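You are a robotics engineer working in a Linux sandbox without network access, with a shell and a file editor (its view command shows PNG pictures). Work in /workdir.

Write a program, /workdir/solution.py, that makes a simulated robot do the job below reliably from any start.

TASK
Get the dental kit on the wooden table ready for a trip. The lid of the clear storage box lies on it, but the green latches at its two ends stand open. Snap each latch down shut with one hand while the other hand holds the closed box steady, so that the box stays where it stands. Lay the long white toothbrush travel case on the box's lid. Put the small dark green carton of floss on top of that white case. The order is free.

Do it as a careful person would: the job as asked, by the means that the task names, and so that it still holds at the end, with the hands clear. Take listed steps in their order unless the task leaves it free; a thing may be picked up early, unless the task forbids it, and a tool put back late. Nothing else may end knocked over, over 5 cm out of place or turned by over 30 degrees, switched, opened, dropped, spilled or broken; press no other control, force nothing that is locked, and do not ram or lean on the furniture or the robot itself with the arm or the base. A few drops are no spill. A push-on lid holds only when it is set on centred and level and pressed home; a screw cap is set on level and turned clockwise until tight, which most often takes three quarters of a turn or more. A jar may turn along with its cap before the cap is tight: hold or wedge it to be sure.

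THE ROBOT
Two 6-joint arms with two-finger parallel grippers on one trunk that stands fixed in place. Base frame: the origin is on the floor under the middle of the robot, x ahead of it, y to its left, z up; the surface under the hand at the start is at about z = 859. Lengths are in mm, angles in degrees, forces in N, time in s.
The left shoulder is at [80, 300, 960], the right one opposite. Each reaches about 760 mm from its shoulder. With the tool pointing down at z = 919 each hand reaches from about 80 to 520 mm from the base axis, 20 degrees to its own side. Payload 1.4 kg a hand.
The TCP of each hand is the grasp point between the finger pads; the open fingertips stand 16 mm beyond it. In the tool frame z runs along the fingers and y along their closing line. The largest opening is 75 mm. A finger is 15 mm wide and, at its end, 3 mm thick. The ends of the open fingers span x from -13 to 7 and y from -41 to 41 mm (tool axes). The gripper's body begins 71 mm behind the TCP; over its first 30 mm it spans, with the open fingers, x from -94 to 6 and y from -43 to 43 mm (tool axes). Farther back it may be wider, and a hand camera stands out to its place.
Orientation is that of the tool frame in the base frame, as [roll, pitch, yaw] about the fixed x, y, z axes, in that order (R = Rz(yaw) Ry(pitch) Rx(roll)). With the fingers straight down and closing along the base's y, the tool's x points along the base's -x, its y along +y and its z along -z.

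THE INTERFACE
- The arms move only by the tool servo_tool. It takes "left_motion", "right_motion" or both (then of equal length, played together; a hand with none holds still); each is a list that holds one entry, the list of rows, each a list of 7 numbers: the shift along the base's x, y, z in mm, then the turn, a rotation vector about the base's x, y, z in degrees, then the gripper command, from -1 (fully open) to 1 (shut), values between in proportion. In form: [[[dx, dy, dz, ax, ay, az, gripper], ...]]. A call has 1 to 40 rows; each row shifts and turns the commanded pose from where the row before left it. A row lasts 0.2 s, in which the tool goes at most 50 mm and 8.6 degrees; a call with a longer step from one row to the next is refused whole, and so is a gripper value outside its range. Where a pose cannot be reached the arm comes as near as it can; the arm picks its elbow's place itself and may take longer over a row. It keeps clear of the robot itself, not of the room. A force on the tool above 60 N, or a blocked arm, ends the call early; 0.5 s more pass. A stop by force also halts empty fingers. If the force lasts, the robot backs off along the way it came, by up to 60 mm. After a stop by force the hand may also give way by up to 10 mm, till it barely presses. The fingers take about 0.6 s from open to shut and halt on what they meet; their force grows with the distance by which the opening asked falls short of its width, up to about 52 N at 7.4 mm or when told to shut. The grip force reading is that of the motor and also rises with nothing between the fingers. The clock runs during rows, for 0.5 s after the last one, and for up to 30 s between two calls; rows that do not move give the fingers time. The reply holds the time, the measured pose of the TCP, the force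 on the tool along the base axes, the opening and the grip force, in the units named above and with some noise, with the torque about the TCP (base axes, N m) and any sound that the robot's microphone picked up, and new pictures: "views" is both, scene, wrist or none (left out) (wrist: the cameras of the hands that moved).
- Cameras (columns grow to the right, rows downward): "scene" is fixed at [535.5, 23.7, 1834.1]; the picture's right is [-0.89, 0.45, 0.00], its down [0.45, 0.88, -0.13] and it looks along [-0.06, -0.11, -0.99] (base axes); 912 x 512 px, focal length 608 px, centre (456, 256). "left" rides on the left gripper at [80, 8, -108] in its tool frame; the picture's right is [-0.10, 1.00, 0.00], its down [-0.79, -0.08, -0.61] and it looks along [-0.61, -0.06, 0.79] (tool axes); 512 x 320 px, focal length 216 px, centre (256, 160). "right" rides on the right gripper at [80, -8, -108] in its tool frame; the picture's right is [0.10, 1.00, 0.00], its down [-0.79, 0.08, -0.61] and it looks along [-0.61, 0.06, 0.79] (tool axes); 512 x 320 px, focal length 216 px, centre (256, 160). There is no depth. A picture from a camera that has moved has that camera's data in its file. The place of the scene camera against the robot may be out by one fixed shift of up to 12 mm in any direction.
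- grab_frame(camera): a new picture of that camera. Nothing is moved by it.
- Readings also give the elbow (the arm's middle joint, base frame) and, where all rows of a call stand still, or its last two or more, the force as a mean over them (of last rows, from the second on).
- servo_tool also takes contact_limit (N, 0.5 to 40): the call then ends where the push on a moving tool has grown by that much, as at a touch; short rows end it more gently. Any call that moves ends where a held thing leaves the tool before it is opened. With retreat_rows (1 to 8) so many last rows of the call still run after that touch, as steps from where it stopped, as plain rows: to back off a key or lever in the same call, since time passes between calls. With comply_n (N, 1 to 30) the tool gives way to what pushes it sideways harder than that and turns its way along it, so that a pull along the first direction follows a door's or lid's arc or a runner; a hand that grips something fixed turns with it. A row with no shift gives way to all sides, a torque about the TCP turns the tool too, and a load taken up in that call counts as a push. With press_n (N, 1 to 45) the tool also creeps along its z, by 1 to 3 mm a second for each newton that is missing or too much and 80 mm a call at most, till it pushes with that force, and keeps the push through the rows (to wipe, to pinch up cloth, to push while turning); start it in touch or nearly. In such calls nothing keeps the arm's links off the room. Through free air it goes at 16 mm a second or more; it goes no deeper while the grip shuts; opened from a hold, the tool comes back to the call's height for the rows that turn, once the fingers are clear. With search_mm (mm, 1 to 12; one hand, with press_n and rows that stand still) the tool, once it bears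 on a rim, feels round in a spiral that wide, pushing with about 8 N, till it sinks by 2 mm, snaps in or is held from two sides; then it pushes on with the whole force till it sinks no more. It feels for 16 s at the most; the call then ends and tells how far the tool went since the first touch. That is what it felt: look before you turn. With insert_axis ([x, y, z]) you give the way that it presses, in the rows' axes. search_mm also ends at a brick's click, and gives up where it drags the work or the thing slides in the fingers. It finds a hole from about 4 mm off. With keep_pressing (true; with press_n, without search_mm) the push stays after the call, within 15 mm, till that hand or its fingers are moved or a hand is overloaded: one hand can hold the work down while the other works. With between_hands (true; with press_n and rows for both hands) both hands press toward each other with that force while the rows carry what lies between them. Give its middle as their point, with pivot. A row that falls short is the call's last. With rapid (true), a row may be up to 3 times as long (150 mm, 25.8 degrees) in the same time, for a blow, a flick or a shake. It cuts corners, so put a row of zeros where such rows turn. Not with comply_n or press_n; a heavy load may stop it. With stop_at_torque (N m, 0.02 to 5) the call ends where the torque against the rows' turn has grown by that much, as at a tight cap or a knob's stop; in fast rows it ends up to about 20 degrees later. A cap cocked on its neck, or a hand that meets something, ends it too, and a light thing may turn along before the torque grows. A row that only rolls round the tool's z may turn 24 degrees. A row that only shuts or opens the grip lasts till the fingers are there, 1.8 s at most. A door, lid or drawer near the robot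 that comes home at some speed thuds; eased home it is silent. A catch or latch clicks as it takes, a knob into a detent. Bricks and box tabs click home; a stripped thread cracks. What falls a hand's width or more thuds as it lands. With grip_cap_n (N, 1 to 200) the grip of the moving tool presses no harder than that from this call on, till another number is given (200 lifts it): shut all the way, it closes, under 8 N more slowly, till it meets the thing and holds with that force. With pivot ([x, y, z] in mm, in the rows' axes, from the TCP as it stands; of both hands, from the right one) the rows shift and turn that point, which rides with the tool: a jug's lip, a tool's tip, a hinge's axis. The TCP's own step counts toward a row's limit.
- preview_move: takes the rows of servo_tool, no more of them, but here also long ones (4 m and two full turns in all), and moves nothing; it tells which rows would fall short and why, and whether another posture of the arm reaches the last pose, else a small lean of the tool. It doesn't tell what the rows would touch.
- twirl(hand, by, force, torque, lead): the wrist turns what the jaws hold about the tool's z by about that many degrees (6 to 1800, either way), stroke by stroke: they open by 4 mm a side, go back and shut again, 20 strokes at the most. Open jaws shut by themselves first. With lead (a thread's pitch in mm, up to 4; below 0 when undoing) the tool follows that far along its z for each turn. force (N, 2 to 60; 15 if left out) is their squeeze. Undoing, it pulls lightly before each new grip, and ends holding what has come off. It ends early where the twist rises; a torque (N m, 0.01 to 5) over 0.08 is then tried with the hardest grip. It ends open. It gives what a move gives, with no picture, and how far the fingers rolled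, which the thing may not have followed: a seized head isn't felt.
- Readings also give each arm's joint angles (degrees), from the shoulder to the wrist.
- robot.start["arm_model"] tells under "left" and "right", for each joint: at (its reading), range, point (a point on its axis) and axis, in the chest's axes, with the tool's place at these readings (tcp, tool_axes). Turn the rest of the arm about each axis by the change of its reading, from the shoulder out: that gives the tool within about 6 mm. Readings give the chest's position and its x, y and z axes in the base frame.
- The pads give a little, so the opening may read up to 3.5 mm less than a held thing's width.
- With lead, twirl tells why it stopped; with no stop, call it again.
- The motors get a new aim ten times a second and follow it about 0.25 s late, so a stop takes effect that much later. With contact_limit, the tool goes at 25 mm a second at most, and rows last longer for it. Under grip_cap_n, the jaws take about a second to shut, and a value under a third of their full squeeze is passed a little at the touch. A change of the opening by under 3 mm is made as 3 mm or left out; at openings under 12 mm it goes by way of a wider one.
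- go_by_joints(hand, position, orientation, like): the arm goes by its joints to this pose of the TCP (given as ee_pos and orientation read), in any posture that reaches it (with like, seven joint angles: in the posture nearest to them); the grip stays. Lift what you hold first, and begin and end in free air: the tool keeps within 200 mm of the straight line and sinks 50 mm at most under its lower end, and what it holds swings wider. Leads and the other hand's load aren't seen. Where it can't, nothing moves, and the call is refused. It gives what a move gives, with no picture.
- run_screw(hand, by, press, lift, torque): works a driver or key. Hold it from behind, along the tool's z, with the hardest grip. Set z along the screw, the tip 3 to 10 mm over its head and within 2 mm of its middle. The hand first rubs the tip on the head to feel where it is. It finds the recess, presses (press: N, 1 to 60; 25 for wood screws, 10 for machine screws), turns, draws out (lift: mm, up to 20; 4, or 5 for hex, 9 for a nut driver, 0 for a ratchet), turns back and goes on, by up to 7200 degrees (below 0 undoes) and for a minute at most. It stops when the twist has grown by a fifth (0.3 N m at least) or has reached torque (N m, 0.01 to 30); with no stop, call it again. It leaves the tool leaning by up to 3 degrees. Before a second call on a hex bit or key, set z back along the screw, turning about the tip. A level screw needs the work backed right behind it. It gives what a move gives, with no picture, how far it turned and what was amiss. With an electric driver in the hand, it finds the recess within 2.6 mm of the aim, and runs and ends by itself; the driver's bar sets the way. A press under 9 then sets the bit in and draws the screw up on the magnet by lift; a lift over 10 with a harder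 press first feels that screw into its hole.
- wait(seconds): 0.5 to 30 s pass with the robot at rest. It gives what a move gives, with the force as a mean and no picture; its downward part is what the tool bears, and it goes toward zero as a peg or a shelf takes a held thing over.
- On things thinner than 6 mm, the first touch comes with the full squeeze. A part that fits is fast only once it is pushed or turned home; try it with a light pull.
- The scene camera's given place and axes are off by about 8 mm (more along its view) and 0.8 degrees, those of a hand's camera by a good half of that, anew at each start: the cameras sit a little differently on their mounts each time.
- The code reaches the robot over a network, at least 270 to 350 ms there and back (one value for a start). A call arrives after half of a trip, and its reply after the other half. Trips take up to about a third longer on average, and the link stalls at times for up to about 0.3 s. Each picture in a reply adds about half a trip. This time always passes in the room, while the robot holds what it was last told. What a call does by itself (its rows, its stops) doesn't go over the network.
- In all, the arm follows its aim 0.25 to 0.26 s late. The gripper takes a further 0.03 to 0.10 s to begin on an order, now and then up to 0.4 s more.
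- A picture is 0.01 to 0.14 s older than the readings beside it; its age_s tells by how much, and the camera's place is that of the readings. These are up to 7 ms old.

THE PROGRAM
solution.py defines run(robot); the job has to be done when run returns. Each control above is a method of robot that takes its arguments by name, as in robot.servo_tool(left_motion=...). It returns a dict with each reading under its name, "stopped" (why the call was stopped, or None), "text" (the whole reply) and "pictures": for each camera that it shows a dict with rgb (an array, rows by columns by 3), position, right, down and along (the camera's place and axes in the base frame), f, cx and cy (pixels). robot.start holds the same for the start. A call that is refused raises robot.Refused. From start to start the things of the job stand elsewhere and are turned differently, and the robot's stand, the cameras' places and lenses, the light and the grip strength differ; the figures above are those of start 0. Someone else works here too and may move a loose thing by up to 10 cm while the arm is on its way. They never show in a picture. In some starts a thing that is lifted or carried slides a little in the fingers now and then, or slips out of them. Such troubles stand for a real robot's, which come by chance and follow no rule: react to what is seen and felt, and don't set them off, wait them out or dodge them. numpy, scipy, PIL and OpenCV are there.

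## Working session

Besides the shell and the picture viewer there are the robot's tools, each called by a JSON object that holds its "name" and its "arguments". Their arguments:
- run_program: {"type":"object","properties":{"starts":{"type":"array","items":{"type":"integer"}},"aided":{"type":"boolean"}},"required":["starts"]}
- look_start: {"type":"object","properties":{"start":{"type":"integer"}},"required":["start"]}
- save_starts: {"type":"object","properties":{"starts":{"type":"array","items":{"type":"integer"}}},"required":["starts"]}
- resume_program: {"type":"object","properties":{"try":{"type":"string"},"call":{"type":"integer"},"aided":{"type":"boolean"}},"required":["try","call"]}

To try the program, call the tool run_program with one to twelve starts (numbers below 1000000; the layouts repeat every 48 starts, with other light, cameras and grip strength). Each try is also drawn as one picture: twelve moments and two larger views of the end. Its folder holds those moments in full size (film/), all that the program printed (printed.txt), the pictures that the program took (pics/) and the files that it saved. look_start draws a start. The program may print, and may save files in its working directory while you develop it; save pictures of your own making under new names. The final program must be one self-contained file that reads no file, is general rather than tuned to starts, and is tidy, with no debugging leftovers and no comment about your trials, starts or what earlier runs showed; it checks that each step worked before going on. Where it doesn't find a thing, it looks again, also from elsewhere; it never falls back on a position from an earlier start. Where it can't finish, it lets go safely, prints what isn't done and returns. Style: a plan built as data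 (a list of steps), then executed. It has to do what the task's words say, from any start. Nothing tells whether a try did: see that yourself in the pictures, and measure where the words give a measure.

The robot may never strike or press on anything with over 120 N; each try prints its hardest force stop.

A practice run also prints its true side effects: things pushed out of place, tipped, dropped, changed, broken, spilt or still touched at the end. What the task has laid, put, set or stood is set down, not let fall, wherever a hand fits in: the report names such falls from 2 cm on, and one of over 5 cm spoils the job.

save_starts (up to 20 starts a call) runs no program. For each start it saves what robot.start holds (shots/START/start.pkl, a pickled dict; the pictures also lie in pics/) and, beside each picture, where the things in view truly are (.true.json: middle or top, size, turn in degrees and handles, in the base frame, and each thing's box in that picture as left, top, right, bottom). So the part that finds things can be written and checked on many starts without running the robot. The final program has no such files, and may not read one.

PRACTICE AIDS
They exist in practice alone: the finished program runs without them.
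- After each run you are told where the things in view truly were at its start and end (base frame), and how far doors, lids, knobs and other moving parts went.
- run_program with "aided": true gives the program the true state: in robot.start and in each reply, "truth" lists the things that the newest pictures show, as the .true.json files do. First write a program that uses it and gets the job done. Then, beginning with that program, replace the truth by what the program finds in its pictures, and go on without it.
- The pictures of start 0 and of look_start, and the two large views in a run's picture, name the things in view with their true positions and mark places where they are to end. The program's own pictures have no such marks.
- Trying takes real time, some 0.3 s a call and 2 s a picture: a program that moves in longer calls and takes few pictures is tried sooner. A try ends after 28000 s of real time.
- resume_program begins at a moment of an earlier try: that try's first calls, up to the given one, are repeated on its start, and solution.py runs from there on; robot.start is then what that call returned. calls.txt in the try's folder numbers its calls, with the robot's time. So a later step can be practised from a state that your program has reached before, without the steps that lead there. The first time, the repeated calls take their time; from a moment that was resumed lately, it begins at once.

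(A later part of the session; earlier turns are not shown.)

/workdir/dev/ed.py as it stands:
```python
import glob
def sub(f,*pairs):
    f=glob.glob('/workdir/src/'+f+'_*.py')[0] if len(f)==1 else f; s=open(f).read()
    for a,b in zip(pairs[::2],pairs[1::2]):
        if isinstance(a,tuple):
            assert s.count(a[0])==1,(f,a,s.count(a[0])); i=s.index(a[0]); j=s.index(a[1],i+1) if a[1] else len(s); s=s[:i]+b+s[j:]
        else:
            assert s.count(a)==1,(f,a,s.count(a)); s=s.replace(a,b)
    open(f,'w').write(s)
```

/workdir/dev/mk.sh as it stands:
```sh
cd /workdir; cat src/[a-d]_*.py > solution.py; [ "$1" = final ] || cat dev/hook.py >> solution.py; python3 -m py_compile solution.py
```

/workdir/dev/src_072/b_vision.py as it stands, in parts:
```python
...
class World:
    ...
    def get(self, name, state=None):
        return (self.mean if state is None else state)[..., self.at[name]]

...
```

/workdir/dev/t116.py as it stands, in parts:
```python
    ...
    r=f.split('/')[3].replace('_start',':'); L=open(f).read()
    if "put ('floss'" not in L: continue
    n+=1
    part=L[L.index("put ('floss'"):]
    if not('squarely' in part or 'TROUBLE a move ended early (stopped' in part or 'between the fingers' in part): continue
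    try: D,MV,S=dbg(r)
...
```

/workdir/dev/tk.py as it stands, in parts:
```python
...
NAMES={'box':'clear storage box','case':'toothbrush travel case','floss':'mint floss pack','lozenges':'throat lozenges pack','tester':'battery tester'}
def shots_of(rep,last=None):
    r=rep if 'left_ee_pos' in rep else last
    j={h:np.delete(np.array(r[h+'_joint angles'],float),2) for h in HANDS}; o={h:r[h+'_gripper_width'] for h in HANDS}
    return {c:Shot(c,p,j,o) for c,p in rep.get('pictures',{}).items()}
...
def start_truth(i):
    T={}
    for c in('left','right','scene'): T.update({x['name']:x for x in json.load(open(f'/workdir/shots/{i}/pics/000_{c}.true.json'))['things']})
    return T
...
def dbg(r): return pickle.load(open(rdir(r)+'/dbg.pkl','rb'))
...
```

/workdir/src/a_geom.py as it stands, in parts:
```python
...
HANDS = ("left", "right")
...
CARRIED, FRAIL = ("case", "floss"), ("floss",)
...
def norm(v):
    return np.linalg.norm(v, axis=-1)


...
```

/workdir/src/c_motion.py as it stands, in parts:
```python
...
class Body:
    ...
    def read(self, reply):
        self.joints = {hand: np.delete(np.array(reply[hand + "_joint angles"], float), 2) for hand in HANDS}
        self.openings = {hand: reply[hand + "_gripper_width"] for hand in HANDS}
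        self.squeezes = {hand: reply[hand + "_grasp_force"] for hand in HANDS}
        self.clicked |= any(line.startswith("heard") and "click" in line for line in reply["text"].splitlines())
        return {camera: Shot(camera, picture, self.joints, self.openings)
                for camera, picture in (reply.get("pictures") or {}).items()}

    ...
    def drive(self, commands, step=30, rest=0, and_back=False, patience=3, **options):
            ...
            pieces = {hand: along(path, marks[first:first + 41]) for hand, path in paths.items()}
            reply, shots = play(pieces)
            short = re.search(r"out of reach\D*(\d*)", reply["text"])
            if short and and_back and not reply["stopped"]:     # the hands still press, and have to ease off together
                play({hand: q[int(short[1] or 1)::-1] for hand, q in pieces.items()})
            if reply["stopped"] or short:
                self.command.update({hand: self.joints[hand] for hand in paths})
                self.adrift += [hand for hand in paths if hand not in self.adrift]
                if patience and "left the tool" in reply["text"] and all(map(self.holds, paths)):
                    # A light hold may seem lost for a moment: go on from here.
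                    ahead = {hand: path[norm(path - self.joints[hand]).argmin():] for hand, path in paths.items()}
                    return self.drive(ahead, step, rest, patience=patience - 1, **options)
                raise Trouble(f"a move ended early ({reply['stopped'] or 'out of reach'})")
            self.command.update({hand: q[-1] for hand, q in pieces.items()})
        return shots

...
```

```bash
cd /workdir/dev && cat > t117.py <<'E'
from tk import *
import re
cnt={}
for f in sorted(glob.glob('/workdir/runs/0[5-9]*_start*/log.txt')):
    r=f.split('/')[3].replace('_start',':'); L=open(f).read()
    if "put ('floss'" not in L: continue
    c=cnt.setdefault(r[:3],[0,0,0]); c[0]+=1
    if 'left the tool' not in L and 'between the fingers' not in L: continue
    D,MV,S=dbg(r)
    for h in HANDS:
        W=np.array([m[2][h+'_gripper_width'] for m in MV]); F=np.array([m[2][h+'_grasp_force'] for m in MV]); P=np.array([m[2][h+'_ee_pos'] for m in MV]); T=[m[2]['t'] for m in MV]
        for i in range(1,len(MV)-1):
            kw=MV[i][1].get(h+'_motion')
            if not kw or norm(P[i]-P[i-1])<3: continue
            if W[i-1]>12 and F[i-1]>1 and (F[i]<0.5 or W[i]<W[i-1]-7):
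                j=i-1
                while F[j-1]>1 and W[j-1]>12: j-=1
                c[1+int(W[i-1]<47)]+=1
                print(r,h[0],'#%d'%MV[i][0],'w',W[j:i+1],'F',F[j:i+1],'dP',(P[i]-P[j]).round(),'dt %.1f'%(T[i]-T[j]),(MV[i][2]['stopped'] or '')[8:17])
print(cnt)
E
python3 t117.py | sed -E 's/ +/ /g'
```

```text
055:105 l #95 w [47.7 47.7 47.7 46.2] F [7.5 7.4 7.1 0.1] dP [-22. -78. 92.] dt 6.4 in row 7 
055:105 r #80 w [50.4 50.4 50.4 50.4 50.4 50.4 50.4 50.4 50.4 50.4 72.3] F [13.9 14.3 14.1 14.5 13.6 13.9 14. 13.4 13.2 13.6 0. ] dP [-36. 215. 77.] dt 19.9 
056:105 l #92 w [48.3 48.3 48.3 23.1] F [5.3 5.9 5.7 0.2] dP [ -76. -253. 144.] dt 9.1 in row 16
056:105 r #77 w [50.4 50.4 50.4 50.1 50.1 50.1 50.1 50.1 50.1 50.1 72.3] F [14.8 14. 14.1 13. 12.8 12.9 13.1 12.7 13.4 12.7 0.1] dP [ 8. 226. 80.] dt 20.0 
059:126 r #74 w [51.4 51.4 36.8] F [14. 13.8 0. ] dP [-1. 2. 46.] dt 4.0 in row 5 
059:131 r #61 w [75. 74.8] F [1.1 0.2] dP [ 2. -2. -3.] dt 1.6 
059:131 r #95 w [51.5 51.4 18.9] F [14.2 14.2 0.2] dP [ 0. -17. 39.] dt 5.3 in row 5 
059:145 r #69 w [59.1 59.1 75.1] F [12.5 12.1 0.1] dP [ 4. -3. 2.] dt 3.6 
059:145 r #86 w [59.1 59.1 74.8] F [13.5 12.1 0. ] dP [ 2. -1. -1.] dt 3.8 
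059:146 r #79 w [56.3 52.8 52.8 52.8 52.8 52.8 52.8 52.8 52.8 52.8 52.8 74.9] F [15.5 13.9 14. 13.7 14.1 13.8 14.8 13.3 13.9 14.1 14.2 0. ] dP [-96. 208. 85.] dt 22.6 
059:149 r #68 w [50. 50. 28.3] F [10.3 10.7 0. ] dP [-2. 2. 46.] dt 4.7 in row 4 
063:158 l #112 w [28.9 28.9 27.2] F [8.4 8.5 0. ] dP [ 0. 1. 40.] dt 4.2 in row 4 
063:158 r #153 w [28.9 28.9 28.9 28.9 28.9 28.9 28.9 28.9 28.9 28.9 28.9 50.9] F [8.2 9. 8.2 7.9 8.7 8.6 8.4 8.3 8. 8.7 8.6 0. ] dP [139. -93. 114.] dt 21.5 
063:160 r #82 w [50.1 50.1 50.1 50.1 50.1 50.1 50.1 50.1 50.1 50.1 72.2] F [13. 13.4 12.9 13.3 13.4 13.1 13.3 13. 13.5 12.9 0.1] dP [100. 212. 80.] dt 20.4 
069:160 r #74 w [50.1 50.1 50.1 50.1 20.5] F [14.9 14.7 14.9 14.8 0. ] dP [ 69. -2. 102.] dt 9.1 in row 6 
069:160 r #101 w [50.1 50.1 50.1 50.1 50.1 50.1 50.1 50.1 50.1 50.1 50.1 72.2] F [13. 13.5 13. 12.9 13.1 12.9 13.3 13.4 13.3 12.7 13.4 0.1] dP [ 71. 227. 82.] dt 22.3 
069:163 r #74 w [49.4 49.4 31.5] F [15.8 15.1 0.1] dP [-2. 0. 41.] dt 4.6 in row 5 
069:163 r #101 w [49.8 49.8 49.4 49.4 49.4 49.4 49.4 49.4 49.4 49.4 49.4 71.4] F [15.5 15. 15. 15.4 14.6 15.1 14.4 14.3 14.6 14.6 14.7 0.1] dP [-48. 287. 77.] dt 26.5 
079:242 r #76 w [57. 57. 57. 57. 34.] F [13. 12.7 12.1 12.3 0. ] dP [-36. 80. 119.] dt 9.5 in row 9 
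079:244 r #73 w [51.8 51.8 51.7 51.7 22.3] F [12.8 12.8 12.3 12.2 0. ] dP [ 1. 46. 114.] dt 8.8 in row 5 
080:252 l #101 w [28.6 28.6 28.6 28.6 27.6] F [3.3 3.9 4. 3.8 0.2] dP [13. 0. 87.] dt 7.6 in row 4 
080:257 l #117 w [29. 29. 29. 29. 28.5] F [2.8 3.6 3.1 3.2 0. ] dP [ -6. -74. 100.] dt 8.3 in row 5 
080:257 r #96 w [49.8 49.8 49.8 49.8 49.8 49.8 49.8 49.8 49.8 49.8 49.8 71.8] F [10.2 10.4 10. 9.9 9.5 9.5 9.9 9.9 9.5 10.4 9.8 0.1] dP [ 80. 249. 84.] dt 21.9 
080:259 l #104 w [28.4 28.4 28.4 28.4 27.9] F [3.3 3. 2.6 2.4 0. ] dP [ 78. -210. 152.] dt 9.7 
080:263 l #102 w [28.3 28.3 27.4] F [3.3 3.4 0. ] dP [-19. -6. 38.] dt 4.3 in row 4 
{'055': [6, 2, 0], '056': [8, 2, 0], '058': [8, 0, 0], '059': [10, 7, 0], '063': [12, 1, 2], '069': [12, 4, 0], '070': [12, 0, 0], '071': [4, 0, 0], '073': [3, 0, 0], '079': [12, 2, 0], '080': [12, 1, 4]}
```

```bash
cd /workdir/dev && cat > t118.py <<'E'
from tk import *
for f in sorted(glob.glob('/workdir/runs/0[3-9]*_start*/log.txt')):
    r=f.split('/')[3].replace('_start',':'); L=open(f).read()
    if 'left the tool' not in L and 'between the fingers' not in L: continue
    try: D,MV,S=dbg(r)
    except Exception: continue
    o=[(n,sorted({d['truth'][NAMES[n]].get('tilt',0) for d in D if NAMES[n] in d['truth']}-set(range(25))),D[-1]['truth'].get(NAMES[n],{}).get('tilt')) for n in CARRIED]
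    if any(x[1] for x in o): print(r,o)
E
python3 t118.py; cd ../runs/080_start259/pics; ls | grep png | tail -16 | tr '\n' ' '; python3 - <<'E'
import cv2,glob,numpy as np
f=sorted(glob.glob('*left.png'))[-8:]
ims=[cv2.resize(cv2.imread(x)[90:250,176:336],None,fx=2,fy=2,interpolation=cv2.INTER_CUBIC) for x in f]
cv2.imwrite('/workdir/dev/z.png',np.vstack([np.hstack(ims[:4]),np.hstack(ims[4:])]))
E
```

```text
059:146 [('case', [], 0), ('floss', [37], 0)]
080:259 [('case', [], 0), ('floss', [89, 90], 90)]
106_right.png 112_scene.png 117_left.png 119_left.png 123_left.png 131_scene.png 138_scene.png 142_left.png 146_left.png 148_left.png 158_scene.png 160_left.png 163_left.png 169_scene.png 170_scene.png 171_scene.png 
```

View /workdir/dev/z.png

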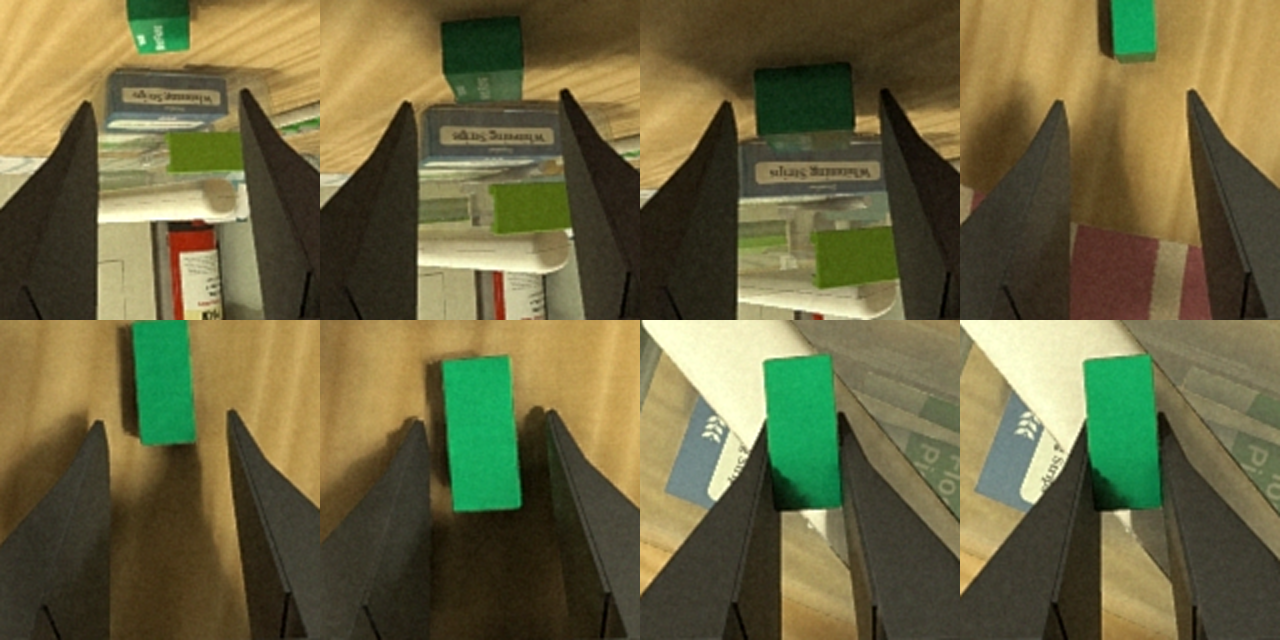

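```bash
cd /workdir && grep -n -B1 latches runs/080_start260/log.txt | cut -c1-120; python3 - <<'E'
import sys; sys.path.insert(0,'dev')
from tk import *
print([(i,start_truth(i)[NAMES['floss']].get('tilt')) for i in range(48) if os.path.exists(f'shots/{i}') and NAMES['floss'] in start_truth(i) and start_truth(i)[NAMES['floss']].get('tilt')])
E
grep -n "def \|^class " src/b_vision.py | cut -c1-110; sed -n '/    def hold(/,/    def doubt/p;/    def find(/,/^$/p' src/b_vision.py | head -90
```

```text
8-   3 find #5 scene ['box']  bo 98/95/4 bo 99/93/4 True
9:   latches 89 90
--
40-   19 find #39 scene ['box']  bo 96/91/5 bo 96/91/9 True
41:   latches 0 87
--
62-   23 find #63 scene ['box']  bo 88/82/1 bo 91/80/5 True
63:   latches 38 -2
--
127-   40 find #115 scene ['box']  bo 86/78/0 bo 92/76/5 True
128:   latches 1 0
[]
13:def sample(image, pixels):
20:def fill_hull(image, pixels, value):
26:def match(evidence, outlines, rim):
37:class Shot:
40:    def __init__(self, camera, picture, joints, openings):
66:class Thing:
72:class Fit:
80:    def good(self, share=0.58, cover=0.22):
83:    def merit(self):
87:class World:
91:    def __init__(self, arms, shots):
118:    def assume(self, index, mean, deviation):
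124:    def get(self, name, state=None):
127:    def joint_error(self, hand, state=None):
130:    def top(self, name, state=None):
136:    def block(self, name, state=None, joints=None):
147:    def tool(self, hand, joints, state=None):
150:    def hinge(self, latch, state=None):
156:    def plate(self, latch, angle):
162:    def obstacles(self, but=()):
169:    def beneath(self, name, places):
178:    def lay(self, name, support, place, yaw, doubt):
183:    def hold(self, name, hand, joints):
192:    def doubt(self, name, deviation):
197:    def points(self, part, shot, state=None):
210:    def camera(self, shot, state=None):
219:    def project(self, points, shot, state=None):
225:    def clear_of_robot(self, shot):
241:    def clear_view(self, part, shot):
259:    def outline(self, part, shot, state):
278:    def likely_shift(self, part, colour, shot, clear, states):
290:    def edges(places, normals, reach, colour, shot, clear):
310:    def fit(self, name, shot, offset=0):
359:    def loose_fits(self, name, shot):
374:    def confirm(self, name, shot, may_have_moved=False):
389:    def observe(self, shot, loose=()):
398:    def candidates(self, name, support, shot, yaws):
419:    def variants(self, name):
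432:    def find(self, name, shot):
    def hold(self, name, hand, joints):
        """Believe that a thing is held midway between the fingers."""
        (origin, axes, _), (tcp, tool) = self.block(name), self.tool(hand, joints)
        foot, axes = (origin - tcp) @ tool, tool.T @ axes
        across = axes[:, abs(axes[1]).argmax()]
        foot[1] -= foot @ across / across[1]
        self.things[name] = Thing(hand, axes)
        self.assume(self.at[name][:6], [*foot, 0, 0, 0], [2, 1, 2, 3, 3, 3])

    def doubt(self, name, deviation):
    def find(self, name, shot):
        """Search a picture for a thing, wherever and however it lay before."""
        before = best = self.mean.copy(), self.covariance.copy(), dict(self.things)
        last_yaw = heading(self.block(name)[1][:, 0]) if name in self.things else 0
        variants, turns, best_score = self.variants(name), [0], 0
        if shot.camera in HANDS:
            turns = range(0, 180, 30) if max(SIZES[name]) < 70 else (0, -10, 10)
        for support in ["table"] + [below for below in RAISED.get(name, ()) if below in self.obstacles()]:
            self.mean, self.covariance = before[0].copy(), before[1].copy()
            candidates = self.candidates(name, support, shot, last_yaw + np.arange(-90, 90, 6))
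            for (score, place, yaw), (handicap, assumed), turn in product(candidates, variants, turns):
                self.mean, self.covariance = before[0].copy(), before[1].copy()
                self.assume(*assumed)
                self.lay(name, support, place, yaw + turn, 60)
                fit = self.fit(name, shot)
                if fit and fit.good() and fit.share > 0.68 and fit.weakest > 0.27 and fit.cover > 0.46:
                    score += fit.merit() + 0.5 * fit.cover - handicap
                    if score > best_score:
                        best_score, best = score, (fit.mean, fit.covariance, dict(self.things))
        self.mean, self.covariance, self.things = best
        return best_score > 0
```

```bash
cd /workdir && sed -n '36,64p;136,161p;178,182p;241,258p;398,431p' src/b_vision.py
```

```text
class Shot:
    """A picture with the readings at its time, and how much each pixel looks like each thing."""

    def __init__(self, camera, picture, joints, openings):
        self.camera, self.joints, self.openings = camera, joints, openings
        self.origin = np.array(picture["position"])
        self.axes = Rotation.from_matrix(np.c_[picture["right"], picture["down"], picture["along"]]).as_matrix()
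        self.focal, self.middle = picture["f"], np.array([picture["cx"], picture["cy"]]) - 0.5
        rgb = cv2.GaussianBlur(np.asarray(picture["rgb"], np.float32) / 255, (0, 0), 0.6)
        hue, saturation, value = cv2.split(cv2.cvtColor(rgb, cv2.COLOR_RGB2HSV))
        wood = rgb[(abs(hue - 39) < 17) & (abs(saturation - 0.55) < 0.2) & (value > 0.3)]
        if len(wood) > 2000:
            rgb *= WOOD / np.median(wood[wood[:, 0] >= np.median(wood[:, 0])], 0)
        hue, saturation, value = cv2.split(cv2.cvtColor(rgb, cv2.COLOR_RGB2HSV))
        self.tones = np.sqrt(rgb)
        self.likeness = {}
        for name, (middle, departures, saturations) in COLOURS.items():
            like = (ramp(abs((hue - middle + 180) % 360 - 180), *departures) * ramp(saturation, *saturations)
                    * ramp(value, 0.04, 0.1))
            self.likeness[name] = cv2.morphologyEx(like, cv2.MORPH_CLOSE, np.ones((5, 5)))
        shaded = 0.42 * self.likeness.pop("shaded_floss") * ramp(value, 0.58, 0.45)
        self.likeness["floss"] = np.maximum(self.likeness["floss"], shaded)
        self.likeness["case"] = ramp(saturation, 0.42, 0.25) * ramp(value, 0.25, 0.42)
        if camera == "scene":
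            self.likeness["case"] *= 0.5 + 0.5 * ramp(value, 0.62, 0.8)
        self.likeness["fingers"] = ramp(value, 0.42, 0.24)


    def block(self, name, state=None, joints=None):
        """Middle of the foot, axes and size of a thing; of a held one in the tool frame, unless joints are given."""
        thing, values = self.things[name], self.get(name, state)
        origin, axes = values[..., :3], spin(values[..., 3:6]) @ thing.attitude
        if thing.support not in HANDS:
            origin = origin + self.top(thing.support, state)[..., None] * Z
        elif joints:
            tcp, tool = self.tool(thing.support, joints, state)
            origin, axes = tcp + apply(tool, origin), tool @ axes
        return origin, axes, values[..., 6:]

    def tool(self, hand, joints, state=None):
        return self.arms[hand].pose(joints[hand] + self.joint_error(hand, state))

    def hinge(self, latch, state=None):
        """A latch's hinge: its middle, and axes with x along it, y away from the box and z up."""
        origin, axes, size = self.block("box", state)
        axes = axes * [LATCH_END[latch], LATCH_END[latch], 1]
        return origin + apply(axes, size * [0, 0.5, 1] - [0, *HINGE_INSET]), axes

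    def plate(self, latch, angle):
        """The block of a latch that stands open by this angle."""
        (origin, axes), (low, high) = self.hinge(latch), np.array(LATCH_PLATE)
        axes = axes @ rot(X, angle - 90)
        return origin + axes @ [0, (low[1] + high[1]) / 2, low[2]], axes, high - low

    def lay(self, name, support, place, yaw, doubt):
        """Believe that a thing lies on a support, at about this place and turn."""
        self.things[name] = Thing(support, rot(Z, yaw))
        self.assume(self.at[name][:6], [*place[:2], 0, 0, 0, 0], [doubt, doubt, 0.5, 0.3, 0.3, min(doubt, 10)])

    def clear_view(self, part, shot):
        """1 where nothing may stand before the part in the picture, else 0."""
        if part.startswith("finger"):
            return np.ones(shot.tones.shape[:2], np.float32)
        clear, eye = self.clear_of_robot(shot), self.camera(shot)[0]
        middle = self.points(part, shot).mean(0)
        for other in [*self.things, *(LATCH_END if "box" in self.things else ())]:
            points = self.points(other, shot)
            if other == "box" and part in LATCH_END:
                points = points - 12 * Z
            origin, axes, _ = self.obstacles()[other] if other in LATCH_END else self.block(other, None, shot.joints)
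            local = (points - origin) @ axes
            nearest = origin + axes @ np.clip((middle - origin) @ axes, local.min(0), local.max(0))
            if other != part and (eye - nearest) @ (nearest - middle) > 0:
                pixels, depth = self.project(points, shot)
                fill_hull(clear, pixels if depth.max() > 10 else [], 0)
        return clear

    def candidates(self, name, support, shot, yaws):
        """The likeliest places and turns of a thing on a support, from the picture seen as if from above."""
        cell = 3
        self.lay(name, support, (0, 0), 0, 0)
        shapes = [self.points(part, shot) for part in (LATCH_END if name == "box" else [name])]
        grid = np.dstack(np.broadcast_arrays(*np.meshgrid(np.arange(200, 950, cell), np.arange(-600, 600, cell)),
                                             np.mean(shapes, (0, 1))[2]))
        pixels, depth = self.project(grid, shot)
        evidence = sample((2 * shot.likeness[name] - 1) * self.clear_of_robot(shot), pixels) * (depth > 20)
        scores = np.array([match(evidence, [(shape @ rot(Z, yaw).T)[:, :2] / cell for shape in shapes], 4)
                           for yaw in yaws])
        score, found = scores.max(0), []
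        grazing = unit(self.camera(shot)[0] - grid)[..., 2] < 0.45
        score[grazing | (self.beneath(name, grid) != support)] = 0
        for _ in range(3):
            index = np.unravel_index(score.argmax(), score.shape)
            if score[index] > (0.45 if shot.camera in HANDS else 0.3):
                found.append((score[index], grid[index], yaws[scores[(slice(None), *index)].argmax()]))
            score[norm(grid - grid[index]) < 40] = 0
        return found

    def variants(self, name):
        """Ways in which a thing may be now, the believed one first: a handicap, and what to assume."""
        variants = [(0, ([], 0, 0))]
        if name == "box":
            index = np.concatenate([self.at[latch] for latch in LATCH_END])
            variants += [(0.1, (index, angles, 20)) for angles in product((10, 80), repeat=2)]
        if name in CARRIED:
            small, middle, long = np.sort(self.get(name)[6:])
            faces = [(middle, long, small), (small, long, middle), (small, middle, long)][:3 if long < 70 else 2]
            variants += [(0.15 if size[2] > small else -0.1, (self.at[name][6:], size, 0.7))
                         for size in faces if size[2] != self.get(name)[8]]
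        return variants
```

```bash
cd /workdir/dev && python3 -c "
from ed import sub
sub('d','afresh.get(latch)[0] > 60','afresh.get(latch)[0] > 70')" && cd .. && sh dev/mk.sh
```

```text
(no output)
```

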